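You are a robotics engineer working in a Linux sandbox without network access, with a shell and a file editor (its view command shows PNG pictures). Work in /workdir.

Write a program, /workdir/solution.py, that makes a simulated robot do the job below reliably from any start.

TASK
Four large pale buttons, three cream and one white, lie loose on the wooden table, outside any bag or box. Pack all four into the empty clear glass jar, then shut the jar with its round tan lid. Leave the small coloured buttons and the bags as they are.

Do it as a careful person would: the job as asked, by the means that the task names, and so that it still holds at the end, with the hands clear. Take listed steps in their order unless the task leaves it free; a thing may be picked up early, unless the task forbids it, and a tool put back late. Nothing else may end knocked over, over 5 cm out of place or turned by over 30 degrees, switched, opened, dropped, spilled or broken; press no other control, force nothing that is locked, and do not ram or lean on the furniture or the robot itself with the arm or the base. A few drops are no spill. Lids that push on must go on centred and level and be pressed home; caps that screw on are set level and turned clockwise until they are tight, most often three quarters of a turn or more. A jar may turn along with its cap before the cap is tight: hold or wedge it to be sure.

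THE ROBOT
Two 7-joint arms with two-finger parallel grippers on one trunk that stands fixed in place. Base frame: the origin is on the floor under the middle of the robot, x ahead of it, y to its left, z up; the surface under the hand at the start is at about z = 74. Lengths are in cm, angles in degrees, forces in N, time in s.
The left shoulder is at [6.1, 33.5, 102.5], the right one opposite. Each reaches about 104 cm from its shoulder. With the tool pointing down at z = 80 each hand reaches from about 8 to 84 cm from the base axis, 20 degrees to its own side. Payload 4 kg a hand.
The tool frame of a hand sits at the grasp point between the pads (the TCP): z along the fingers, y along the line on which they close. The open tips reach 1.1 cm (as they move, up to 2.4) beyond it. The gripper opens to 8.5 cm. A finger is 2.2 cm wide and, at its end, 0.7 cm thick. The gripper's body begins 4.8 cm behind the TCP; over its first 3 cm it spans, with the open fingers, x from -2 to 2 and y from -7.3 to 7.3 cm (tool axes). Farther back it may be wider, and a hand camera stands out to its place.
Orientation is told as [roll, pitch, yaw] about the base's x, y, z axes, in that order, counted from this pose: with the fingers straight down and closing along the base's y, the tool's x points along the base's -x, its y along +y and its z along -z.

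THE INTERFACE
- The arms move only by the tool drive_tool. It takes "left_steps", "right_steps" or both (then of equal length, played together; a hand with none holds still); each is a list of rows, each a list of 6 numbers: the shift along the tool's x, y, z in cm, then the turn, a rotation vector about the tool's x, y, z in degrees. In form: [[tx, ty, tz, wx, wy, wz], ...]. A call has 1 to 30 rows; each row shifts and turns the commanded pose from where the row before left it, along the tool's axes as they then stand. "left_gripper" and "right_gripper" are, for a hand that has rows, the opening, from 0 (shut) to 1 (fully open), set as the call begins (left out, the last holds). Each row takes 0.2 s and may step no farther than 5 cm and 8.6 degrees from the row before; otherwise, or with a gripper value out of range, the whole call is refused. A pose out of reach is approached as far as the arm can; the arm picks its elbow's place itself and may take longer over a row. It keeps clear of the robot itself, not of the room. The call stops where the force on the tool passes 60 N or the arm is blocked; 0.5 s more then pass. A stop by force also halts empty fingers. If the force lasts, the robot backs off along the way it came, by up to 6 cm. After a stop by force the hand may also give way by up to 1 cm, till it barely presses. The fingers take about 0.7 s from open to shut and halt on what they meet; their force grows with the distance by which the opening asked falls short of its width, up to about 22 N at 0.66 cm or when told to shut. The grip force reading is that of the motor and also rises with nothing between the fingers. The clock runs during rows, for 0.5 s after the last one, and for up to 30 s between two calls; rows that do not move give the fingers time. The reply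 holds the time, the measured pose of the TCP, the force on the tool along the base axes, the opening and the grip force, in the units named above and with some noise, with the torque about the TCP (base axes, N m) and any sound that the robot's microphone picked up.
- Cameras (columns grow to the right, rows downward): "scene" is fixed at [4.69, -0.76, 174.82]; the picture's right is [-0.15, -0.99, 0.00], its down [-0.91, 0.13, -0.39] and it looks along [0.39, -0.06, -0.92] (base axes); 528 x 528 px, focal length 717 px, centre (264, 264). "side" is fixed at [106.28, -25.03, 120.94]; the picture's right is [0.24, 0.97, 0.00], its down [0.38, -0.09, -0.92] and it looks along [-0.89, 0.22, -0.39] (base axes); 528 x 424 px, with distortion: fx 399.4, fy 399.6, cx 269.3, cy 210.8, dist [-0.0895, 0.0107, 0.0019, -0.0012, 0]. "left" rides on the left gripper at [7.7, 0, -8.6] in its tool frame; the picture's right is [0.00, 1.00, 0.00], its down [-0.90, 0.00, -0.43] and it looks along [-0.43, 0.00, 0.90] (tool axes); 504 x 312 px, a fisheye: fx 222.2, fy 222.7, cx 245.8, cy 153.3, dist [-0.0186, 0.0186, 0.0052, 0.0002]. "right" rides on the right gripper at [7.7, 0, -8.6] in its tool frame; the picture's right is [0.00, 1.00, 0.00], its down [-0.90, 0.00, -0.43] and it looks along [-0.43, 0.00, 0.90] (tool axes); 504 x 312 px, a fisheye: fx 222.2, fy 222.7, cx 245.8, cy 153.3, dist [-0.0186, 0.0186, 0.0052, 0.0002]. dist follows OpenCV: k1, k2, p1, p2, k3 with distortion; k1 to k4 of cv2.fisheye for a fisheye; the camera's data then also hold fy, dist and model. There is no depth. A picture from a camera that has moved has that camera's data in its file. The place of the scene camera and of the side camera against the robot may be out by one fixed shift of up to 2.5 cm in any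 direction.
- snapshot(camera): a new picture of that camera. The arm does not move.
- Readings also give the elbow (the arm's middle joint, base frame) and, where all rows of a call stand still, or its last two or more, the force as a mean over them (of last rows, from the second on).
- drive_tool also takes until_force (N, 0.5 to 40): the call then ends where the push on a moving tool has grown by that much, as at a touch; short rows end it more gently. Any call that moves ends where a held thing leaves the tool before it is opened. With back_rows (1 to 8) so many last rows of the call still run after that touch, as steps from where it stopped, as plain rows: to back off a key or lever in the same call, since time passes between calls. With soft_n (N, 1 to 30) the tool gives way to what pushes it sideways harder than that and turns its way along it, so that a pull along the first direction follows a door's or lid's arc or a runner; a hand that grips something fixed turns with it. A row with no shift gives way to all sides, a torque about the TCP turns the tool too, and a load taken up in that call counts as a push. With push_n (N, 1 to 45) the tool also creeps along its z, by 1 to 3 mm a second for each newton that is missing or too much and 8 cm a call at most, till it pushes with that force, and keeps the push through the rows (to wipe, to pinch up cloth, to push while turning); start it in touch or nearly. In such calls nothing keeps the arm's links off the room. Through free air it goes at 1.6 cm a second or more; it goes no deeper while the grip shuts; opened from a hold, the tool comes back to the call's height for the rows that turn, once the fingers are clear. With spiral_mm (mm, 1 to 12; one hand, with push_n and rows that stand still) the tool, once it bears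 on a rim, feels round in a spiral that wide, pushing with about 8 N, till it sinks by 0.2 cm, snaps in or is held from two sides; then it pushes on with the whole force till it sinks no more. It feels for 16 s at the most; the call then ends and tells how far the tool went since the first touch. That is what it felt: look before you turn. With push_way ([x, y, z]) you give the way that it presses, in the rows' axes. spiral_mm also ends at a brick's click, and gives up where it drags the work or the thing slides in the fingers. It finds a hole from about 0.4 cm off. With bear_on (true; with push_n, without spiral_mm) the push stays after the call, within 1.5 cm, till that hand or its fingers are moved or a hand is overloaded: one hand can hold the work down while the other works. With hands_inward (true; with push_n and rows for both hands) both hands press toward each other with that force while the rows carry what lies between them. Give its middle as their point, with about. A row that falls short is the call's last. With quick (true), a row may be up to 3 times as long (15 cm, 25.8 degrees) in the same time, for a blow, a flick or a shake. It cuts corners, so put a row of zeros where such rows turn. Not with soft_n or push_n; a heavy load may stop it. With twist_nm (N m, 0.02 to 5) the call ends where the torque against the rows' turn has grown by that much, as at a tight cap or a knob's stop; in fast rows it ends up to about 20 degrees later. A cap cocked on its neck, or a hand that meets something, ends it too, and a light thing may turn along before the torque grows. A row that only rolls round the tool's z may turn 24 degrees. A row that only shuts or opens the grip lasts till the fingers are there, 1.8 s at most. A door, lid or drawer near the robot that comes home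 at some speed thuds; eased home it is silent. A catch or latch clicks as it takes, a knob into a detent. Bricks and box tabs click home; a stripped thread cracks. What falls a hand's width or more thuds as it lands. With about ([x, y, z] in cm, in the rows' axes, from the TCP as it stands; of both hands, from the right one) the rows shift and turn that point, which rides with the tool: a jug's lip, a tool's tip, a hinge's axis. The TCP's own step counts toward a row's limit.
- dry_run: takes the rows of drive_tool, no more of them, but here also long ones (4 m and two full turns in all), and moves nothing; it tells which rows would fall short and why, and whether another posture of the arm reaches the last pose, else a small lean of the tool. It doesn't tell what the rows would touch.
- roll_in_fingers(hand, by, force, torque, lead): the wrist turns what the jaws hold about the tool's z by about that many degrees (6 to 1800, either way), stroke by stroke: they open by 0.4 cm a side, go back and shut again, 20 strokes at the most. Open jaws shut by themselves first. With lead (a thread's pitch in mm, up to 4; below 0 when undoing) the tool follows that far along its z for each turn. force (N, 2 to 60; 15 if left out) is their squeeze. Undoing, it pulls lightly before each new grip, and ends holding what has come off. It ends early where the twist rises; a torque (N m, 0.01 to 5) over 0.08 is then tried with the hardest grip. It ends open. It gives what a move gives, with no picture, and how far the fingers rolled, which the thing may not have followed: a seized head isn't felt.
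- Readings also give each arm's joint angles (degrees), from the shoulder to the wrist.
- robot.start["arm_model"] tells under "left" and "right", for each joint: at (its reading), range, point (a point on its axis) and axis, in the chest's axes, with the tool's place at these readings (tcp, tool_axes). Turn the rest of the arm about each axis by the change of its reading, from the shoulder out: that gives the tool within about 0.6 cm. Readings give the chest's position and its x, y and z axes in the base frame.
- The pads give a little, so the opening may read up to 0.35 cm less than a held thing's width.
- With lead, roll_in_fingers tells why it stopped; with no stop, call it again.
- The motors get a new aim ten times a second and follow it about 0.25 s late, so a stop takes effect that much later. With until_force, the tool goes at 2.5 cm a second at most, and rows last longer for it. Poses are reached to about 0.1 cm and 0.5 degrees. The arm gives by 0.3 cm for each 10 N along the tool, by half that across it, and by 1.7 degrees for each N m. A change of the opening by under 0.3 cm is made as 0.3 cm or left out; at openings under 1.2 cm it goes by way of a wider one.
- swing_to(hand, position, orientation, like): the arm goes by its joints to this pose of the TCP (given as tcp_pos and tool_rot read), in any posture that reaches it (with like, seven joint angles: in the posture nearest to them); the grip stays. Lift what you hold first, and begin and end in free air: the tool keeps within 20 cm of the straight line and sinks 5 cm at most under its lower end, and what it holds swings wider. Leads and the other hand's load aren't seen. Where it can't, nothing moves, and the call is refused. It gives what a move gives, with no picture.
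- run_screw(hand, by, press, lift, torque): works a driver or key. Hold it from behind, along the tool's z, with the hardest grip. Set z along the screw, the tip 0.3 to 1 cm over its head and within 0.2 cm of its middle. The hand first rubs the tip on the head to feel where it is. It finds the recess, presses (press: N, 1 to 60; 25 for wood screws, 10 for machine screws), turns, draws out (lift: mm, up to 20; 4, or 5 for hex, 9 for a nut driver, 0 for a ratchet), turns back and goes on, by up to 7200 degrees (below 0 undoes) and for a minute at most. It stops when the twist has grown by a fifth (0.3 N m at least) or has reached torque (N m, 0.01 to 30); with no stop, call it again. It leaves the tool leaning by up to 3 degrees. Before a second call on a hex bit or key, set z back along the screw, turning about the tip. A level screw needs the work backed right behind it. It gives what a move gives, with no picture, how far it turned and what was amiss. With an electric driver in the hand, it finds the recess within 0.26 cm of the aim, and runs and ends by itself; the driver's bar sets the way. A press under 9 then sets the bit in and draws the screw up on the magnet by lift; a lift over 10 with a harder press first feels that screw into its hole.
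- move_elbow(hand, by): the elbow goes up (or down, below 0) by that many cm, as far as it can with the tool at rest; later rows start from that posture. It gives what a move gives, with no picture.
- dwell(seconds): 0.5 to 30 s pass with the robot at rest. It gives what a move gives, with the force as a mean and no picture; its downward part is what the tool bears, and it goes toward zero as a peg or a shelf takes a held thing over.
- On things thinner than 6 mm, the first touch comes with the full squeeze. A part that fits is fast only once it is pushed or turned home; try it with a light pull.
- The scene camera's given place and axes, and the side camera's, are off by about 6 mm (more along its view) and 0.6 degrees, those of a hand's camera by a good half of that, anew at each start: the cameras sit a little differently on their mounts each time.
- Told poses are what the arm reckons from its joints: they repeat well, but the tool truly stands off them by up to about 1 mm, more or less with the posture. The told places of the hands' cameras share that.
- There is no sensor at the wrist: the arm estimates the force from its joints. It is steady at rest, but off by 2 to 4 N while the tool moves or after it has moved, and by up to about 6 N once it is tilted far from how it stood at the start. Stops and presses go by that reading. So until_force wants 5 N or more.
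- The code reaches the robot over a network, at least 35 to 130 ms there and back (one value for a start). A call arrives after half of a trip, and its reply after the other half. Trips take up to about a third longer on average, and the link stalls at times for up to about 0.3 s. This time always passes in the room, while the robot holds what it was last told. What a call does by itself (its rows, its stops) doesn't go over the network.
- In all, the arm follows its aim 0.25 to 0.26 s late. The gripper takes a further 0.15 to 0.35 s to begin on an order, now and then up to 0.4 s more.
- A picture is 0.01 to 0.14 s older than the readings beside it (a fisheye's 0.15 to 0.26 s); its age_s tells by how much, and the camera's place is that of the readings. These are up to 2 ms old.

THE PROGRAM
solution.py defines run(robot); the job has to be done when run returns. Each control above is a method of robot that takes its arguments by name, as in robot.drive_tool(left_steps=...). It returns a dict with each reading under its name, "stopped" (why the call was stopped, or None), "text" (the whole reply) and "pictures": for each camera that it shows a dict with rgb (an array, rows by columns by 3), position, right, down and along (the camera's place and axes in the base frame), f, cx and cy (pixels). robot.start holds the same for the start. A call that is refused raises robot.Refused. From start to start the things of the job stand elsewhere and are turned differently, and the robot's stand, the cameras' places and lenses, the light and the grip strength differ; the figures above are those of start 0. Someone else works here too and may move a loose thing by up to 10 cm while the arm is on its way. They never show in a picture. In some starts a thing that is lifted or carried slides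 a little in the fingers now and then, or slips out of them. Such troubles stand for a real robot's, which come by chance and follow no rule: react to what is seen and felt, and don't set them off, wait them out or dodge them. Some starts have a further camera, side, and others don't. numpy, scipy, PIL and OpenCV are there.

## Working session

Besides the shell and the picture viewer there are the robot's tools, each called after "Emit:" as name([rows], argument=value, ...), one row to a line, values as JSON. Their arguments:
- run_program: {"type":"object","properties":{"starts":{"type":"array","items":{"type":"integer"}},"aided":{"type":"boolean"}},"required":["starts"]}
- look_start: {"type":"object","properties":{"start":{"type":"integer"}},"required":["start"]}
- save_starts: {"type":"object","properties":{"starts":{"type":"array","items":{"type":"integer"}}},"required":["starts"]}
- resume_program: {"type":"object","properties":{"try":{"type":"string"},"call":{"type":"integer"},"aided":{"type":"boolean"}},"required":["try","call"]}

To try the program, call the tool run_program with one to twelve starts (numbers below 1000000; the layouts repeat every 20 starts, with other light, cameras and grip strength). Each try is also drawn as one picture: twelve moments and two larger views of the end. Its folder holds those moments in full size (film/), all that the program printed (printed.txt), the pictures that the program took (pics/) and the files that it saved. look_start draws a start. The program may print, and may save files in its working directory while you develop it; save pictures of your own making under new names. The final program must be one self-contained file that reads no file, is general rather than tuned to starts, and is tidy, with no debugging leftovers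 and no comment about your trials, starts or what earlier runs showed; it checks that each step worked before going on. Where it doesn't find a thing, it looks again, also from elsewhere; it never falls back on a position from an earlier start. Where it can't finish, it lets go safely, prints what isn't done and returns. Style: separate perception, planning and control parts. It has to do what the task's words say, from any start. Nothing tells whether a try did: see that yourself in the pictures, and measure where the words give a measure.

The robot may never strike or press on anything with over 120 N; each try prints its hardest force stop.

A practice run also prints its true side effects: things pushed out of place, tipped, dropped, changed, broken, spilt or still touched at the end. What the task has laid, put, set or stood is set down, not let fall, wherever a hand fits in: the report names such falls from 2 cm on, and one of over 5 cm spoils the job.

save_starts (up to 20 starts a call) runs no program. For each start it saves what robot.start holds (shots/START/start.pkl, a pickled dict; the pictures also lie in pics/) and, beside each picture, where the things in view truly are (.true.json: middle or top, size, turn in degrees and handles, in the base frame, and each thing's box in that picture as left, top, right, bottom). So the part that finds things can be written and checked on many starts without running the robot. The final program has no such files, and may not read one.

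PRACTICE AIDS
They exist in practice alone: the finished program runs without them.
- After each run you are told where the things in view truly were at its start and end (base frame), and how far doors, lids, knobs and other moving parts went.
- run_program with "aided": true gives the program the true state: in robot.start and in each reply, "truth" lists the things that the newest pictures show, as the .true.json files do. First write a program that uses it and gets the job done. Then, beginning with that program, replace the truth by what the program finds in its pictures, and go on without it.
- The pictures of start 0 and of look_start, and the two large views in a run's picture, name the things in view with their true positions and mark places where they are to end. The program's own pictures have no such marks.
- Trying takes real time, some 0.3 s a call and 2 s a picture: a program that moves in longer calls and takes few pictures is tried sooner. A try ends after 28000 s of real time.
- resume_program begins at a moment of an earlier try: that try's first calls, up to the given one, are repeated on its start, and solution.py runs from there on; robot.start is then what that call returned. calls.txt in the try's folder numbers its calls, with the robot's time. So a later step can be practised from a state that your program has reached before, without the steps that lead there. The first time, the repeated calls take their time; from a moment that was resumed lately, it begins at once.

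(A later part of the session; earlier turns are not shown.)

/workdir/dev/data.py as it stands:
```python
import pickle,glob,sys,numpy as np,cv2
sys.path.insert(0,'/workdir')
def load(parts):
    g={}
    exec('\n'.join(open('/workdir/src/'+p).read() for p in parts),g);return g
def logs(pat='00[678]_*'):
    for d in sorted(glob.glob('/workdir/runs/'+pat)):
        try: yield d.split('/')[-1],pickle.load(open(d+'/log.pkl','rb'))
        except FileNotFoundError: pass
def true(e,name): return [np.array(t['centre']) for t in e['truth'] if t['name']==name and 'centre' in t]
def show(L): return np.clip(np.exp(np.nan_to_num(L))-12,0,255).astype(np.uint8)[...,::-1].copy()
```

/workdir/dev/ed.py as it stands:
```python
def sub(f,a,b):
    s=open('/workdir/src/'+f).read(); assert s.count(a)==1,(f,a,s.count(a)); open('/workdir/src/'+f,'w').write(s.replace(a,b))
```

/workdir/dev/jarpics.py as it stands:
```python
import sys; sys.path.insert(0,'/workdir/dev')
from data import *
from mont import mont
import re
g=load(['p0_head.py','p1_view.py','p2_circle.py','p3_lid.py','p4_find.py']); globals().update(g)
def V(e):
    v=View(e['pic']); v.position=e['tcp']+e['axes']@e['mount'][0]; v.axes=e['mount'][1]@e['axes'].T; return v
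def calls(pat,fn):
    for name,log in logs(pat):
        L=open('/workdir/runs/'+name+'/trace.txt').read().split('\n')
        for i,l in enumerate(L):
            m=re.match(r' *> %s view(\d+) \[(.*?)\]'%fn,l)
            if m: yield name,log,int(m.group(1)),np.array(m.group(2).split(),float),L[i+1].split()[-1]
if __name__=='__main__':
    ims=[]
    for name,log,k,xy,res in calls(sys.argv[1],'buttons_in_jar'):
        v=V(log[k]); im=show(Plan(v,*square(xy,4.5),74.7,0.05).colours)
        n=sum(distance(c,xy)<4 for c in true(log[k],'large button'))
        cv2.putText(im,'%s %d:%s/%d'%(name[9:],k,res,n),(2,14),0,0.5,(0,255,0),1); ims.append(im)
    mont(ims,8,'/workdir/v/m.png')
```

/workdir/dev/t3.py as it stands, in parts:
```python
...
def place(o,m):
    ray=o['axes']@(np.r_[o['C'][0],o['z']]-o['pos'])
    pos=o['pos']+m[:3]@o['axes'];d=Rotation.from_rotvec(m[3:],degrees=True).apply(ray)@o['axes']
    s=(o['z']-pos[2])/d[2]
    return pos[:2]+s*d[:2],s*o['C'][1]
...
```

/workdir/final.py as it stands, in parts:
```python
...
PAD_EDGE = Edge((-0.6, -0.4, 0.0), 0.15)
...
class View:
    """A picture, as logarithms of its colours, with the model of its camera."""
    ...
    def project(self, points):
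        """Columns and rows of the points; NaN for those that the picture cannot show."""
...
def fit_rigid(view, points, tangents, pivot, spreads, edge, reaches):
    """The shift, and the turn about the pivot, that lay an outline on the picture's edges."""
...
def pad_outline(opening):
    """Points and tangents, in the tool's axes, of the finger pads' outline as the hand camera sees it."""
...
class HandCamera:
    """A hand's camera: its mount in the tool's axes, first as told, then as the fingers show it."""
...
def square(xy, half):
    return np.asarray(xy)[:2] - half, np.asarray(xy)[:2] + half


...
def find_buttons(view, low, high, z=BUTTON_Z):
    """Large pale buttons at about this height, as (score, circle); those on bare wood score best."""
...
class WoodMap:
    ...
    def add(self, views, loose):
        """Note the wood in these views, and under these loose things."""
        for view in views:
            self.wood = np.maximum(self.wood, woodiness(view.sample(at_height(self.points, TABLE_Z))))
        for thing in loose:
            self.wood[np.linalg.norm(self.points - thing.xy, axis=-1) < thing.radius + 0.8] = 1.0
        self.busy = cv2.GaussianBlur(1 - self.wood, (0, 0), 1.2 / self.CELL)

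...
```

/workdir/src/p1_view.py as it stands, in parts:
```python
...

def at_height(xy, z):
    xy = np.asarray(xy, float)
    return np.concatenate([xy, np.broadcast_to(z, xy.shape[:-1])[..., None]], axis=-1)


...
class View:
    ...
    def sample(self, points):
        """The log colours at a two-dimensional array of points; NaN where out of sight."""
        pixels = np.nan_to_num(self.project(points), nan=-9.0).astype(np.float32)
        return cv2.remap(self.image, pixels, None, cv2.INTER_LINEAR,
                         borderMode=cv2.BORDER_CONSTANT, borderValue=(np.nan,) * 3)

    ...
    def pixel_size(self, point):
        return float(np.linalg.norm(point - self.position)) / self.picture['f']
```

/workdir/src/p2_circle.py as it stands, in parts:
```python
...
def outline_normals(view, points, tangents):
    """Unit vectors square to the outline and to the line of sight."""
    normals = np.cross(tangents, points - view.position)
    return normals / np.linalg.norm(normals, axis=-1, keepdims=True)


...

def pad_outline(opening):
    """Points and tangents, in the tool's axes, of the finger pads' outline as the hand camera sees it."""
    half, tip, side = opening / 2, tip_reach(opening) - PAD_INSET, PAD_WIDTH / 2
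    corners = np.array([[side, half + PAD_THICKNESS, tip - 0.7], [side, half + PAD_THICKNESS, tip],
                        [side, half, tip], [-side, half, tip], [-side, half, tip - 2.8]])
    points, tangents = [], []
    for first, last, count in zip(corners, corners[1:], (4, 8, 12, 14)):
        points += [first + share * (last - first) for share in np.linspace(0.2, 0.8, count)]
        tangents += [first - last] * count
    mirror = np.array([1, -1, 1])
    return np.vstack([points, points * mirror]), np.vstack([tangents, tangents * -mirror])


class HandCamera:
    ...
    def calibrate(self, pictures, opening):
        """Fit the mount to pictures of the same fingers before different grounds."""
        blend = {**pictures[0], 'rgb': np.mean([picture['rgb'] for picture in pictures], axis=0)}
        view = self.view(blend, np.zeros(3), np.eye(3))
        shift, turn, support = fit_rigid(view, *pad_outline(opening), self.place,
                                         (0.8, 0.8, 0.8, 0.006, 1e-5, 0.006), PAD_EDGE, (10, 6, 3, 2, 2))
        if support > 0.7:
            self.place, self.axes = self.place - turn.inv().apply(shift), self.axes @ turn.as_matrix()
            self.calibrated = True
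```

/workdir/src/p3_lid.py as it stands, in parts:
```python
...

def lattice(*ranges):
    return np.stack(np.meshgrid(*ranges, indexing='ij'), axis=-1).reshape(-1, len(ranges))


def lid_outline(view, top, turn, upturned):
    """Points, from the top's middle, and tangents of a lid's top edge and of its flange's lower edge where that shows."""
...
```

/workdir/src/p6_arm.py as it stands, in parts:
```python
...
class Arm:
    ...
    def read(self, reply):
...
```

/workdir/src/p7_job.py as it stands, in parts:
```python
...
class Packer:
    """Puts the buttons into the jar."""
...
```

View /workdir/v/m.png

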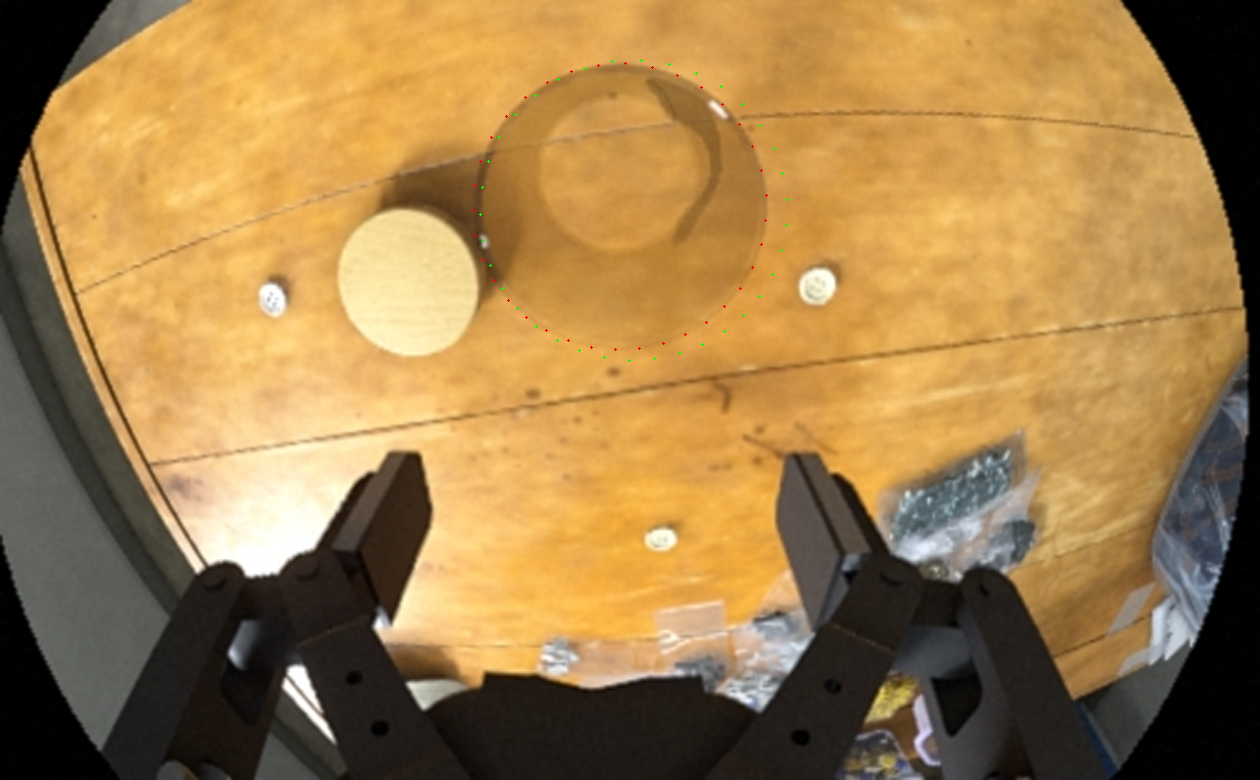

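```bash
cd /workdir; cat > dev/t29.py <<'E'
import sys; sys.path.insert(0,'/workdir/dev')
from jarpics import *
log=pickle.load(open('/workdir/runs/021_start32/log.pkl','rb'))
for k in range(0,9):
    e=log[k]; v=V(e); p=e['pic']
    print(k,e['cam'],e['tag'],'f',p['f'],p.get('fy'),p['cx'],p['cy'],p['dist'],'age',p.get('age_s'),'mount',e['mount'][0].round(2), 'tcp',e['tcp'].round(2))
    told=View(p); print('   told mount',((told.position-e['tcp'])@e['axes']).round(2), 'rot', Rotation.from_matrix(told.axes@v.axes.T).as_rotvec(degrees=True).round(2))
    for t in true(e,'large button'):
        f=find_buttons(v,*square(t,3))
        f2=find_buttons(told,*square(t,3))
        if f: print('    btn',t[:2],(f[0][1].centre-t[:2]).round(2),round(f[0][1].radius,2), (f2[0][1].centre-t[:2]).round(2) if f2 else None)
E
python3 dev/t29.py; grep -n "^  *#19\|^  *#2[0-3] " runs/021_start32/trace.txt | cut -c1-200
```

```text
0 left Arm.sweep f 222.2 222.7 245.8 153.3 [-0.0186  0.0186  0.0052  0.0002] age 0.196 mount [ 7.75  0.09 -8.7 ] tcp [ 29.96  14.93 107.89]
   told mount [ 7.76  0.1  -8.7 ] rot [-0.01 -0.04 -0.07]
    btn [ 44.4 -32.8] [-0.34 -0.65] 1.04 [-0.4  -0.53]
    btn [48.7 -1.7] [-0.16 -0.28] 1.01 [-0.19 -0.22]
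    btn [36.9 34.5] [-0.2   0.02] 1.02 [-0.18  0.08]
1 left Arm.sweep f 222.2 222.7 245.8 153.3 [-0.0186  0.0186  0.0052  0.0002] age 0.211 mount [ 7.75  0.09 -8.7 ] tcp [ 45.07  14.99 107.95]
   told mount [ 7.76  0.11 -8.67] rot [ 0.07  0.01 -0.06]
    btn [ 44.4 -32.8] [-0.4  -0.25] 1.0 [-0.41 -0.18]
    btn [48.7 -1.7] [-0.23 -0.1 ] 1.03 [-0.2  -0.07]
    btn [36.9 34.5] [-0.17  0.17] 1.07 [-0.1   0.19]
2 left Arm.sweep f 222.2 222.7 245.8 153.3 [-0.0186  0.0186  0.0052  0.0002] age 0.186 mount [ 7.75  0.09 -8.7 ] tcp [ 60.04  14.96 108.  ]
   told mount [ 7.75  0.12 -8.68] rot [ 0.   -0.02 -0.06]
    btn [ 64.7 -12. ] [-0.23 -0.27] 1.03 [-0.26 -0.18]
    btn [ 44.4 -32.8] [-0.42 -0.13] 0.99 [-0.45  0.02]
    btn [48.7 -1.7] [-0.31 -0.06] 1.03 [-0.32  0.02]
3 right Arm.sweep f 222.2 222.7 245.8 153.3 [-0.0186  0.0186  0.0052  0.0002] age 0.222 mount [ 7.58 -0.07 -8.59] tcp [ 29.83 -15.04 107.98]
   told mount [ 7.55 -0.08 -8.58] rot [-0.04  0.04 -0.05]
    btn [ 64.7 -12. ] [-1.31 -0.58] 0.97 [-1.33 -0.65]
    btn [ 44.4 -32.8] [-0.61 -0.14] 0.99 [-0.63 -0.18]
    btn [48.7 -1.7] [-0.77 -0.78] 0.99 [-0.76 -0.84]
    btn [36.9 34.5] [-0.46 -1.42] 1.09 [-0.4 -1.5]
    btn [35.9 71.3] [0.17 0.63] 1.05 [0.27 0.47]
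    btn [36.3 71.1] [-0.23  0.83] 1.05 [-0.13  0.67]
    btn [36.6 70.6] [-0.53  1.33] 1.06 [-0.43  1.17]
    btn [36.4 73.9] [-0.34 -1.97] 1.06 [-0.24 -2.11]
4 right Arm.sweep f 222.2 222.7 245.8 153.3 [-0.0186  0.0186  0.0052  0.0002] age 0.216 mount [ 7.58 -0.07 -8.59] tcp [ 45.02 -14.99 107.95]
   told mount [ 7.59 -0.04 -8.56] rot [ 0.04  0.09 -0.09]
    btn [ 64.7 -12. ] [-0.91 -0.44] 1.02 [-0.88 -0.5 ]
    btn [ 44.4 -32.8] [-0.34 -0.1 ] 1.01 [-0.36 -0.11]
    btn [48.7 -1.7] [-0.52 -0.65] 1.04 [-0.48 -0.7 ]
    btn [36.9 34.5] [-0.47 -1.08] 1.04 [-0.35 -1.15]
5 right Arm.sweep f 222.2 222.7 245.8 153.3 [-0.0186  0.0186  0.0052  0.0002] age 0.224 mount [ 7.58 -0.07 -8.59] tcp [ 59.95 -14.98 107.98]
   told mount [ 7.58 -0.06 -8.6 ] rot [ 0.07 -0.03 -0.02]
    btn [ 64.7 -12. ] [-0.45 -0.52] 1.02 [-0.38 -0.49]
    btn [ 44.4 -32.8] [-0.04 -0.19] 1.01 [ 0.02 -0.15]
    btn [48.7 -1.7] [-0.16 -0.68] 1.04 [-0.1  -0.65]
6 right Table.visit_jar f 222.2 222.7 245.8 153.3 [-0.0186  0.0186  0.0052  0.0002] age 0.208 mount [ 7.58 -0.07 -8.59] tcp [ 47.14 -12.85  92.65]
   told mount [ 7.57 -0.06 -8.59] rot [ 0.    0.08 -0.07]
    btn [ 64.7 -12. ] [-0.92 -0.34] 1.0 [-0.91 -0.4 ]
    btn [ 44.4 -32.8] [-0.22  0.22] 0.99 [-0.24  0.19]
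    btn [48.7 -1.7] [-0.4  -0.61] 1.02 [-0.38 -0.64]
7 right Arm.sweep f 222.2 222.7 245.8 153.3 [-0.0186  0.0186  0.0052  0.0002] age 0.204 mount [ 7.58 -0.07 -8.59] tcp [ 39.21 -19.98 107.94]
   told mount [ 7.57 -0.05 -8.62] rot [-0.05  0.06 -0.01]
    btn [ 64.7 -12. ] [-1.12 -0.54] 1.0 [-1.15 -0.58]
    btn [ 44.4 -32.8] [-0.59 -0.11] 0.98 [-0.62 -0.14]
    btn [48.7 -1.7] [-0.7  -0.72] 1.03 [-0.72 -0.75]
    btn [36.9 34.5] [-0.48 -1.18] 1.09 [-0.48 -1.23]
8 right Arm.sweep f 222.2 222.7 245.8 153.3 [-0.0186  0.0186  0.0052  0.0002] age 0.212 mount [ 7.58 -0.07 -8.59] tcp [ 53.23 -11.96 108.03]
   told mount [ 7.59 -0.06 -8.54] rot [ 0.02 -0.01 -0.09]
    btn [ 64.7 -12. ] [-0.48 -0.48] 1.02 [-0.5  -0.46]
    btn [ 44.4 -32.8] [-0.09 -0.16] 0.99 [-0.11 -0.08]
    btn [48.7 -1.7] [-0.21 -0.65] 1.04 [-0.19 -0.62]
    btn [36.9 34.5] [-0.18 -1.04] 1.05 [-0.1 -1. ]
23:  #19 drive r t53 [47.14, -12.85, 92.65] [0.2, 0.0, -8.3] F[-0.6, -1.0, 0.4] op8.51 j7 116  
27:  #21 drive r t55 [47.16, -12.88, 102.06] [-0.2, -0.1, -8.3] F[-2.1, -0.3, 0.2] op8.51 j7 121  
28:  #22 drive r t56 [39.21, -19.98, 107.94] [-0.1, 0.1, -3.0] F[0.0, 0.6, 0.0] op8.51 j7 137  
364:  #190 drive l t346 [47.67, -6.37, 92.65] [0.3, 0.3, 6.4] F[-0.4, 0.7, 0.1] op3.44 j7 107  
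365:  #191 drive l t348 [47.82, -6.29, 92.68] [-0.1, -0.2, 56.5] F[0.1, 1.1, -1.2] op3.44 j7 63  
370:    #193 drive l t354 [47.86, -6.25, 79.24] [-0.1, -0.2, 56.5] F[1.6, -1.3, -1.0] op3.44 j7 58  
375:      #195 drive l t356 [47.83, -6.17, 77.53] [-0.1, -0.2, 56.5] F[0.9, -0.5, -1.1] op3.44 j7 57  
376:      #196 drive l t358 [47.83, -6.13, 76.42] [-0.1, -0.2, 56.5] F[0.5, -0.5, 0.9] op3.44 j7 57 the force on the tool changed by as much 
377:      #197 drive l t358 [47.84, -6.16, 76.5] [-0.1, -0.2, 56.5] F[1.0, -0.4, 0.2] op3.44 j7 57  
378:      #198 drive l t360 [47.84, -6.16, 76.62] [-0.1, -0.2, 56.5] F[0.6, 0.5, 0.7] op3.44 j7 57  
379:      #199 drive l t360 [47.84, -6.15, 76.6] [-0.1, -0.2, 56.5] F[0.6, 0.5, 0.6] op3.44 j7 57  
```

```bash
cd /workdir; cat > dev/t30.py <<'E'
import sys; sys.path.insert(0,'/workdir/dev')
from jarpics import *
log=pickle.load(open('/workdir/runs/021_start32/log.pkl','rb'))
ims=[]
for ks in ((0,1,2),(3,4,5)):
    e=log[ks[0]]; cam=HandCamera(e['pic'],e['tcp'],e['axes'])
    pics=[log[k]['pic'] for k in ks]
    blend={**pics[0],'rgb':np.mean([p['rgb'] for p in pics],axis=0)}
    view=cam.view(blend,np.zeros(3),np.eye(3))
    P,T=pad_outline(8.51)
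    shift,turn,support=fit_rigid(view,P,T,cam.place,(0.8,0.8,0.8,0.006,1e-5,0.006),PAD_EDGE,(10,6,3,2,2))
    print(shift,turn.as_rotvec(degrees=True),support)
    im=cv2.resize(blend['rgb'][:,:,::-1].astype(np.uint8),None,fx=3,fy=3,interpolation=cv2.INTER_CUBIC)
    for Q,col in ((P,(0,255,0)),(cam.place+shift+turn.apply(P-cam.place),(0,0,255))):
        for p in view.project(Q): cv2.circle(im,tuple(int(x) for x in (p+0.5)*3-0.5),2,col,-1)
    ims.append(im[460:900,250:1250])
cv2.imwrite('/workdir/v/m.png',np.vstack(ims))
E
python3 dev/t30.py
```

```text
[ 0.3938067   0.0865951  -0.17384161] [-1.14864379e-01 -2.35436851e-05  1.31049674e-01] 1.0
[ 0.26618444 -0.06394037 -0.0144658 ] [-6.11370054e-01  3.62928850e-04  6.72934128e-01] 0.3815789473684211
```

View /workdir/v/m.png

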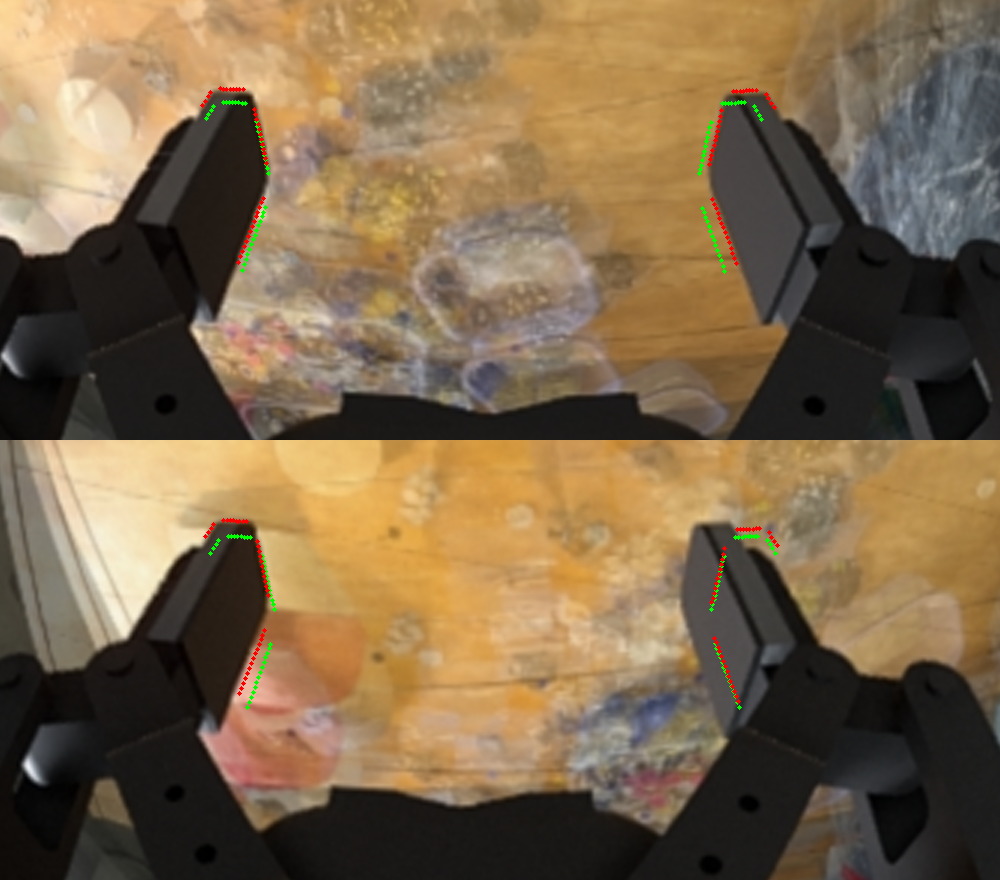

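```bash
cd /workdir; cat dev/ed.py; cat dev/data.py; python3 - <<'E'
import sys; sys.path.insert(0,'/workdir/dev')
from ed import sub
f='/workdir/src/p2_circle.py'
sub(f,'''def pad_outline(opening):''','''def best_shift(view, points, tangents, shifts, edge):
    """Which of these shifts lays an outline nearest to the picture's edges."""
    tried = shifts[:, None] + points
    across = 3 * view.pixel_size(points.mean(axis=0)) * outline_normals(view, tried, tangents)
    contrast = (view.sample(tried - across) - view.sample(tried + across)) @ np.float32(edge.weights)
    return shifts[np.nan_to_num(np.tanh(contrast / 0.8)).sum(axis=1).argmax()]


def pad_outline(opening):''')
sub(f,'''        view = self.view(blend, np.zeros(3), np.eye(3))
        shift, turn, support = fit_rigid(view, *pad_outline(opening), self.place,
                                         (0.8, 0.8, 0.8, 0.006, 1e-5, 0.006), PAD_EDGE, (10, 6, 3, 2, 2))
        if support > 0.7:
            self.place, self.axes = self.place - turn.inv().apply(shift), self.axes @ turn.as_matrix()
''','''        view, (points, tangents) = self.view(blend, np.zeros(3), np.eye(3)), pad_outline(opening)
        view.position -= best_shift(view, points, tangents, lattice(*[np.arange(-1.6, 1.61, 0.16)] * 3), PAD_EDGE)
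        shift, turn, support = fit_rigid(view, points, tangents, view.position,
                                         (0.8, 0.8, 0.8, 0.006, 1e-5, 0.006), PAD_EDGE, (6, 4, 3, 2, 2))
        if support > 0.7:
            self.place, self.axes = view.position - turn.inv().apply(shift), self.axes @ turn.as_matrix()
''')
sub('/workdir/src/p3_lid.py','''def lattice(*ranges):
    return np.stack(np.meshgrid(*ranges, indexing='ij'), axis=-1).reshape(-1, len(ranges))


''','')
sub('/workdir/src/p1_view.py','''def at_height(''','''def lattice(*ranges):
    return np.stack(np.meshgrid(*ranges, indexing='ij'), axis=-1).reshape(-1, len(ranges))


def at_height(''')
E
cat > dev/t31.py <<'E'
import sys; sys.path.insert(0,'/workdir/dev')
from jarpics import *
import time
rng=np.random.default_rng(0); seen=set(); R=[]
for name,log in logs('0[12]*'):
    s=name.split('start')[1]
    if s in seen or len(log)<7 or log[0]['tag']!='Arm.sweep' or log[5]['tag']!='Arm.sweep': continue
    seen.add(s)
    for ks in ((0,1,2),(3,4,5)):
        e=log[ks[0]]; pics=[log[k]['pic'] for k in ks]
        old=next((x['mount'] for x in log[6:] if x['cam']==e['cam']),None)
        cam=HandCamera(e['pic'],e['tcp'],e['axes']); told=cam.place.copy(); t=time.time(); cam.calibrate(pics,8.51); t=time.time()-t
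        errs=[]
        for _ in range(4):
            c=HandCamera(e['pic'],e['tcp'],e['axes']); c.place=cam.place+rng.uniform(-1.2,1.2,3); c.calibrate(pics,8.51)
            errs.append(np.linalg.norm(c.place-cam.place) if c.calibrated else 9)
        R.append([np.linalg.norm(cam.place-told),np.linalg.norm(cam.place-old[0]) if old else 0,max(errs),t])
        if not cam.calibrated or R[-1][1]>0.08 or max(errs)>0.08: print(name,e['cam'],cam.calibrated,(cam.place-told).round(2),np.round(R[-1],2))
print(len(R)); print(np.percentile(R,[50,90,100],axis=0).round(3))
E
python3 dev/t31.py
```

```text
def sub(f,a,b):
    s=open('/workdir/src/'+f).read(); assert s.count(a)==1,(f,a,s.count(a)); open('/workdir/src/'+f,'w').write(s.replace(a,b))
import pickle,glob,sys,numpy as np,cv2
sys.path.insert(0,'/workdir')
def load(parts):
    g={}
    exec('\n'.join(open('/workdir/src/'+p).read() for p in parts),g);return g
def logs(pat='00[678]_*'):
    for d in sorted(glob.glob('/workdir/runs/'+pat)):
        try: yield d.split('/')[-1],pickle.load(open(d+'/log.pkl','rb'))
        except FileNotFoundError: pass
def true(e,name): return [np.array(t['centre']) for t in e['truth'] if t['name']==name and 'centre' in t]
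def show(L): return np.clip(np.exp(np.nan_to_num(L))-12,0,255).astype(np.uint8)[...,::-1].copy()
010_start0 left True [0.12 0.25 0.13] [0.3  0.   9.   0.01]
010_start0 right True [ 0.44 -0.05 -0.49] [0.66 0.04 9.   0.01]
010_start1 left True [-0.25  0.4  -0.2 ] [0.51 0.02 9.   0.01]
010_start1 right True [-0.03 -0.17  0.22] [0.28 0.02 9.   0.01]
010_start10 left True [0.27 0.32 0.36] [0.55 0.02 9.   0.01]
010_start10 right True [ 0.11 -0.51 -0.34] [0.63 0.01 9.   0.01]
010_start14 left True [-0.04 -0.31  0.1 ] [0.33 0.03 9.   0.01]
010_start14 right True [-0.06 -0.36 -0.03] [0.36 0.03 9.   0.01]
013_start11 left True [ 0.1  -0.06  0.2 ] [0.23 0.   9.   0.01]
013_start11 right True [ 0.12 -0.12 -1.16] [1.18 0.04 9.   0.01]
013_start12 left True [-0.1  -0.03  0.45] [0.46 0.03 9.   0.01]
013_start12 right True [-0.03 -0.09 -0.46] [0.47 0.04 9.   0.01]
013_start13 left True [ 0.39  0.33 -0.12] [0.52 0.02 9.   0.01]
013_start13 right True [ 0.01  0.5  -0.12] [0.52 0.03 9.   0.01]
013_start16 left True [ 0.3  -0.34  0.26] [0.53 0.02 9.   0.01]
013_start16 right True [-0.1  -0.17 -0.17] [0.26 0.02 9.   0.01]
013_start18 left True [0.08 0.01 0.36] [0.37 0.02 9.   0.01]
013_start18 right True [ 0.19 -0.34 -0.28] [0.48 0.03 9.   0.01]
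013_start19 left True [ 0.08  0.08 -0.  ] [0.11 0.03 9.   0.01]
013_start19 right True [ 0.11  0.03 -0.13] [0.17 0.04 9.   0.01]
013_start7 left True [ 0.1  -0.1   0.11] [0.18 0.02 9.   0.01]
013_start7 right True [-0.27  0.06  0.13] [0.31 0.02 9.   0.01]
014_start2 left True [0.25 0.22 0.36] [0.49 0.   9.   0.01]
014_start2 right True [-0.19 -0.    0.06] [0.2  0.02 9.   0.01]
014_start3 left True [ 0.26 -0.12 -0.42] [0.51 0.02 9.   0.01]
014_start3 right True [-0.    0.09  0.05] [0.11 0.02 9.   0.01]
016_start5 left True [0.08 0.29 0.03] [0.3  0.02 9.   0.01]
016_start5 right True [ 0.41  0.28 -0.11] [0.5  0.02 9.   0.01]
018_start21 left True [-0.28  0.15  0.19] [0.37 0.03 9.   0.01]
018_start21 right True [ 0.42  0.18 -0.7 ] [0.84 0.03 9.   0.01]
018_start22 left True [0.35 0.21 0.25] [0.48 0.   9.   0.01]
018_start22 right True [0.05 0.1  0.26] [0.28 0.03 9.   0.01]
018_start23 left True [0.22 0.11 0.69] [0.73 0.02 9.   0.01]
018_start23 right True [-0.43  0.13  0.62] [0.77 0.02 9.   0.01]
018_start25 left True [ 0.14  0.12 -0.14] [0.23 0.03 9.   0.01]
018_start25 right True [ 0.07 -0.05  0.51] [0.52 0.01 9.   0.01]
018_start28 left True [ 0.23  0.02 -0.16] [0.28 0.03 9.   0.01]
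018_start28 right True [ 0.3  -0.02  0.01] [0.3  0.04 9.   0.01]
018_start29 left True [-0.42 -0.12  0.25] [0.5  0.03 9.   0.01]
018_start29 right True [ 0.27 -0.02 -0.17] [0.32 0.03 9.   0.01]
018_start35 right True [-0.05  0.09  0.14] [0.17 0.03 9.   0.01]
018_start37 left True [ 0.53  0.19 -0.09] [0.57 0.03 9.   0.01]
018_start37 right True [-0.13 -0.08 -0.37] [0.4  0.02 9.   0.01]
021_start20 left True [-0.13  0.3   0.27] [0.43 0.   9.   0.01]
021_start24 left True [0.29 0.29 0.27] [0.48 0.02 9.   0.01]
021_start24 right True [-0.04  0.13 -0.3 ] [0.33 0.03 9.   0.01]
021_start26 right True [-0.53 -0.03 -0.04] [0.53 0.02 9.   0.01]
021_start27 left True [-0.26 -0.17  0.5 ] [0.59 0.02 9.   0.01]
021_start27 right True [-0.05 -0.07 -0.67] [0.67 0.03 9.   0.01]
021_start30 left True [-0.24  0.24  0.03] [0.34 0.   9.   0.01]
021_start30 right True [0.12 0.21 0.16] [0.29 0.03 9.   0.01]
021_start31 left True [ 0.42 -0.24 -0.5 ] [0.7  0.04 9.   0.01]
021_start31 right True [0.06 0.06 0.18] [0.2  0.04 9.   0.01]
021_start32 left True [-0.39 -0.09  0.17] [0.44 0.   9.   0.01]
021_start32 right False [0. 0. 0.] [0.   0.03 9.   0.01]
021_start33 left True [ 0.05  0.07 -0.27] [0.28 0.04 9.   0.01]
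021_start33 right True [-0.24  0.18 -0.06] [0.31 0.04 9.   0.01]
021_start34 left True [-0.02  0.51 -0.29] [0.59 0.02 9.   0.01]
021_start34 right True [-0.01 -0.35  0.  ] [0.35 0.02 9.   0.01]
021_start36 left True [0.09 0.21 0.33] [0.4  0.03 9.   0.01]
021_start36 right True [-0.09  0.29  0.19] [0.36 0.04 9.   0.01]
021_start38 left True [ 0.15 -0.05  0.22] [0.27 0.04 9.   0.01]
021_start38 right True [-0.26  0.03  0.13] [0.29 0.04 9.   0.01]
021_start39 left True [0.14 0.1  0.49] [0.52 0.02 9.   0.01]
021_start39 right True [ 0.03  0.51 -0.6 ] [0.78 0.02 9.   0.01]
68
[[4.150e-01 2.500e-02 9.000e+00 8.000e-03]
 [7.080e-01 3.700e-02 9.000e+00 9.000e-03]
 [1.175e+00 4.400e-02 9.000e+00 1.000e-02]]Traceback (most recent call last):
  File "<stdin>", line 4, in <module>
  File "/workdir/dev/ed.py", line 2, in sub
    s=open('/workdir/src/'+f).read(); assert s.count(a)==1,(f,a,s.count(a)); open('/workdir/src/'+f,'w').write(s.replace(a,b))
      ~~~~^^^^^^^^^^^^^^^^^^^
FileNotFoundError: [Errno 2] No such file or directory: '/workdir/src//workdir/src/p2_circle.py'
```

```bash
cd /workdir; python3 - <<'E'
import sys; sys.path.insert(0,'/workdir/dev')
from ed import sub
f='p2_circle.py'
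sub(f,'''def pad_outline(opening):''','''def best_shift(view, points, tangents, shifts, edge):
    """Which of these shifts lays an outline nearest to the picture's edges."""
    tried = shifts[:, None] + points
    across = 3 * view.pixel_size(points.mean(axis=0)) * outline_normals(view, tried, tangents)
    contrast = (view.sample(tried - across) - view.sample(tried + across)) @ np.float32(edge.weights)
    return shifts[np.nan_to_num(np.tanh(contrast / 0.8)).sum(axis=1).argmax()]


def pad_outline(opening):''')
sub(f,'''        view = self.view(blend, np.zeros(3), np.eye(3))
        shift, turn, support = fit_rigid(view, *pad_outline(opening), self.place,
                                         (0.8, 0.8, 0.8, 0.006, 1e-5, 0.006), PAD_EDGE, (10, 6, 3, 2, 2))
        if support > 0.7:
            self.place, self.axes = self.place - turn.inv().apply(shift), self.axes @ turn.as_matrix()
''','''        view, (points, tangents) = self.view(blend, np.zeros(3), np.eye(3)), pad_outline(opening)
        view.position -= best_shift(view, points, tangents, lattice(*[np.arange(-1.92, 1.93, 0.16)] * 3), PAD_EDGE)
        shift, turn, support = fit_rigid(view, points, tangents, view.position,
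                                         (0.8, 0.8, 0.8, 0.006, 1e-5, 0.006), PAD_EDGE, (6, 4, 3, 2, 2))
        if support > 0.7:
            self.place, self.axes = view.position - turn.inv().apply(shift), self.axes @ turn.as_matrix()
''')
sub('p3_lid.py','''def lattice(*ranges):
    return np.stack(np.meshgrid(*ranges, indexing='ij'), axis=-1).reshape(-1, len(ranges))


''','')
sub('p1_view.py','''def at_height(''','''def lattice(*ranges):
    return np.stack(np.meshgrid(*ranges, indexing='ij'), axis=-1).reshape(-1, len(ranges))


def at_height(''')
E
sed -i 's/uniform(-1.2,1.2,3)/uniform(-1.5,1.5,3)/' dev/t31.py; python3 dev/t31.py | tail -20
```

```text
021_start32 right True [ 0.17  0.45 -0.84] [0.97 0.95 0.   0.3 ]
021_start39 right True [ 0.06  0.49 -0.67] [0.83 0.08 0.01 0.28]
68
[[0.434 0.027 0.004 0.314]
 [0.737 0.04  0.006 0.358]
 [1.177 0.954 0.011 0.73 ]]
```

```bash
cd /workdir; cat dev/pin.py; python3 dev/pin.py 021 | cut -c1-150 | head -80
```

```text
import glob,re,sys
rows=[]
for d in sorted(glob.glob('/workdir/runs/'+sys.argv[1]+'_*')):
    L=open(d+'/trace.txt').read().split('\n')
    for i,l in enumerate(L):
        if '> Packer.pinch' in l:
            j=i+1
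            while '< Packer.pinch' not in L[j]: j+=1
            B=L[i+1:j]; z=[float(re.search(r', ([\d.]+)\] \[',b).group(1)) for b in B]; op=[float(re.search(r'op([\d.]+)',b).group(1)) for b in B]
            t=next((k for k,b in enumerate(B) if 'force' in b),None); c=next((k for k in range(t or 0,len(B)) if op[k]<2.5),None)
            nxt=next((x for x in L[j:] if '#' in x),'')
            lean=re.search(r'\] \[\S+ (\S+),',B[0]).group(1)
            if t is None or c is None: rows.append((9,d[-7:],'no close',z,op)); continue
            rows.append((round(z[c-1]-z[t],2),d[-7:],'touch',z[t],'before',z[c-1],'closed',z[c],op[c],'lean',lean,L[j].split()[-1],'SLIP' if 'left the' in nxt else ''))
import collections
print(collections.Counter((r[0],r[-2]=='True' and r[-1]=='') for r in rows).most_common())
for r in sorted(rows,key=lambda r:r[0]):
    if r[-2]!='True' or r[-1]: print(*r)
[((0.12, True), 18), ((0.13, True), 12), ((0.14, True), 10), ((0.2, True), 9), ((0.15, True), 7), ((0.18, True), 7), ((0.11, True), 6), ((0.19, True),
0.1 start32 touch 76.3 before 76.4 closed 76.41 2.03 lean -0.1 True SLIP
0.11 start32 touch 76.36 before 76.47 closed 76.6 2.08 lean -0.1 True SLIP
0.12 start32 touch 76.42 before 76.54 closed 76.55 2.03 lean -0.3 True SLIP
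0.12 start32 touch 76.42 before 76.54 closed 76.54 2.03 lean 0.1 True SLIP
0.13 start32 touch 76.27 before 76.4 closed 76.4 2.03 lean -0.1 True SLIP
0.13 start32 touch 76.3 before 76.43 closed 76.45 2.03 lean 0.1 True SLIP
0.14 start32 touch 76.3 before 76.44 closed 76.45 2.03 lean -0.2 True SLIP
0.18 start39 touch 76.28 before 76.46 closed 76.75 0.0 lean 0.0 False 
0.18 start39 touch 76.3 before 76.48 closed 76.72 0.0 lean 0.3 False 
0.19 start32 touch 76.37 before 76.56 closed 76.59 2.08 lean 0.1 True SLIP
0.22 start27 touch 76.31 before 76.53 closed 76.76 0.0 lean 0.0 False 
0.22 start33 touch 76.29 before 76.51 closed 76.73 0.0 lean -0.1 False 
0.24 start32 touch 76.38 before 76.62 closed 76.8 0.0 lean 0.1 False 
9 start32 no close [78.5, 78.41] [3.44, 3.44]
9 start32 no close [78.52, 78.45] [3.44, 3.44]
9 start32 no close [78.47, 78.39] [3.44, 3.44]
9 start32 no close [78.45, 78.41] [3.39, 3.39]
9 start32 no close [78.35, 78.27] [3.44, 3.44]
9 start32 no close [78.43, 78.37] [3.39, 3.39]
```

```bash
cd /workdir; for d in runs/01[0348]_* runs/021_*; do echo -n "$(basename $d):$(grep -c '> Packer.pinch' $d/trace.txt)/$(grep -c 'button slipped' $d/printed.txt)/$(grep -c 'lid slipped' $d/printed.txt) "; done; echo; python3 - <<'E'
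import glob,re,collections
c=collections.Counter()
for d in sorted(glob.glob('/workdir/runs/021_*')):
    L=open(d+'/trace.txt').read().split('\n')
    for i,l in enumerate(L):
        if '> Packer.pinch' in l:
            j=i+1
            while '< Packer.pinch' not in L[j]: j+=1
            B=L[i+1:j]; z=[float(re.search(r', ([\d.]+)\] \[',b).group(1)) for b in B]
            t=next((k for k,b in enumerate(B) if 'force' in b),None)
            if t is not None and t+1<len(z): c[round(z[t+1]-z[t],2)]+=1
print(sorted(c.items()))
E
```

```text
010_start0:0/0/0 010_start1:4/0/1 010_start10:6/2/0 010_start14:4/0/0 013_start0:5/1/0 013_start11:4/0/0 013_start12:4/0/0 013_start13:7/3/0 013_start16:4/0/0 013_start18:4/0/0 013_start19:6/2/0 013_start7:4/0/1 014_start2:3/0/0 014_start3:5/0/0 018_start21:10/1/0 018_start22:4/0/0 018_start23:4/0/0 018_start25:4/0/0 018_start28:4/0/0 018_start29:5/2/0 018_start35:4/0/0 018_start37:4/0/0 021_start20:4/0/0 021_start24:4/0/0 021_start26:5/1/0 021_start27:5/0/0 021_start30:4/0/0 021_start31:4/0/0 021_start32:56/8/0 021_start33:5/0/0 021_start34:4/1/0 021_start36:5/1/0 021_start38:4/0/0 021_start39:6/0/0 
[(-0.09, 1), (-0.08, 2), (-0.07, 1), (-0.06, 1), (-0.04, 1), (0.07, 3), (0.08, 3), (0.09, 5), (0.1, 20), (0.11, 22), (0.12, 14), (0.13, 13), (0.14, 11), (0.15, 6), (0.16, 2), (0.18, 1)]
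```

```bash
cd /workdir; n=$(grep -n "78.41\] " runs/021_start32/trace.txt | head -1 | cut -d: -f1); sed -n "$((n-22)),$((n+8))p" runs/021_start32/trace.txt | cut -c1-190
```

```text
      < Table.free_place [48. -6.]
      #153 drive l t278 [48.04, -5.99, 92.72] [0.0, 0.0, 7.0] F[0.0, 0.3, -0.3] op2.03 j7 106  
      #154 drive l t284 [48.0, -5.96, 78.75] [0.1, 0.0, 6.6] F[0.7, -2.1, -0.3] op2.03 j7 101  
      #155 drive l t285 [47.94, -6.07, 78.55] [-0.3, 0.5, 6.4] F[-0.9, -0.6, 4.1] op2.03 j7 101  
      #156 drive l t286 [47.94, -6.08, 78.51] [-0.5, 0.8, 6.1] F[0.8, -1.1, 0.8] op2.03 j7 102 the force on the tool changed by as much 
      #157 drive l t287 [47.96, -5.99, 78.52] [-0.4, 0.4, 6.6] F[-0.1, 0.4, 1.8] op3.44 j7 101  
      #158 drive l t289 [47.88, -6.08, 92.66] [0.4, -0.4, 6.6] F[-0.4, 1.1, -0.9] op3.44 j7 106  
    < Packer.set_down None
  < Packer.deliver None
< Packer.next_step True
> Packer.next_step 
  #159 drive l t290 [47.87, -6.09, 92.59] [0.5, -0.4, 6.6] F[-0.4, 1.0, -0.8] op3.44 j7 106  
  pic 34 l[64.7, -12.0, 74.2] g[41.8, -11.6, 80.6] l[43.6, -33.2, 74.2] l[47.8, -5.9, 74.2] l[37.2, 33.8, 74.2] l[45.0, -23.0, 75.0]
  > Table.spot_button  view34 Thing[48.  -6.  74.4] 13.00
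  < Table.spot_button [47.93 -6.03 74.4 ]
  > Packer.pick  left Thing[47.93 -6.03 74.4 ] Pose[48.   -6.   76.29  6.59  0.  ]
    #161 drive l t296 [47.97, -6.02, 79.24] [0.1, -0.2, 7.0] F[0.8, -0.9, -0.7] op3.44 j7 101  
    pic 35 l[64.7, -12.0, 74.2] g[41.8, -11.6, 80.6] l[43.6, -33.2, 74.2] l[47.8, -5.9, 74.2] l[37.2, 33.8, 74.2] l[45.0, -23.0, 75.0]
    > Table.spot_button  view35 Thing[47.93 -6.03 74.4 ] 1.50
    < Table.spot_button [47.89 -5.93 74.4 ]
    > Packer.pinch left Thing[47.89 -5.93 74.4 ] Pose[47.89 -5.93 76.29  6.59  0.  ]
      #163 drive l t298 [47.88, -6.07, 78.5] [-0.7, 0.6, 6.6] F[0.7, 1.1, 0.8] op3.44 j7 101 the force on the tool changed by as much 
      #164 drive l t299 [47.86, -6.09, 78.41] [-0.9, 0.6, 6.3] F[0.9, 0.5, 2.6] op3.44 j7 102 the force on the tool changed by as much 
    < Packer.pinch False
  < Packer.pick False
< Packer.next_step False
> Packer.next_step 
  #165 drive l t301 [47.8, -6.22, 92.7] [0.3, 0.3, 6.6] F[-1.3, -0.4, 0.1] op3.44 j7 107  
  #166 drive l t303 [47.82, -5.99, 92.66] [0.2, -0.5, 56.8] F[-1.1, -1.3, -1.1] op3.44 j7 62  
  pic 36 l[64.7, -12.0, 74.2] g[41.8, -11.6, 80.6] l[43.6, -33.2, 74.2] l[47.8, -5.9, 74.2] l[37.2, 33.8, 74.2] l[45.0, -23.0, 75.0]
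  > Table.spot_button  view36 Thing[47.89 -5.93 74.4 ] 13.00
```

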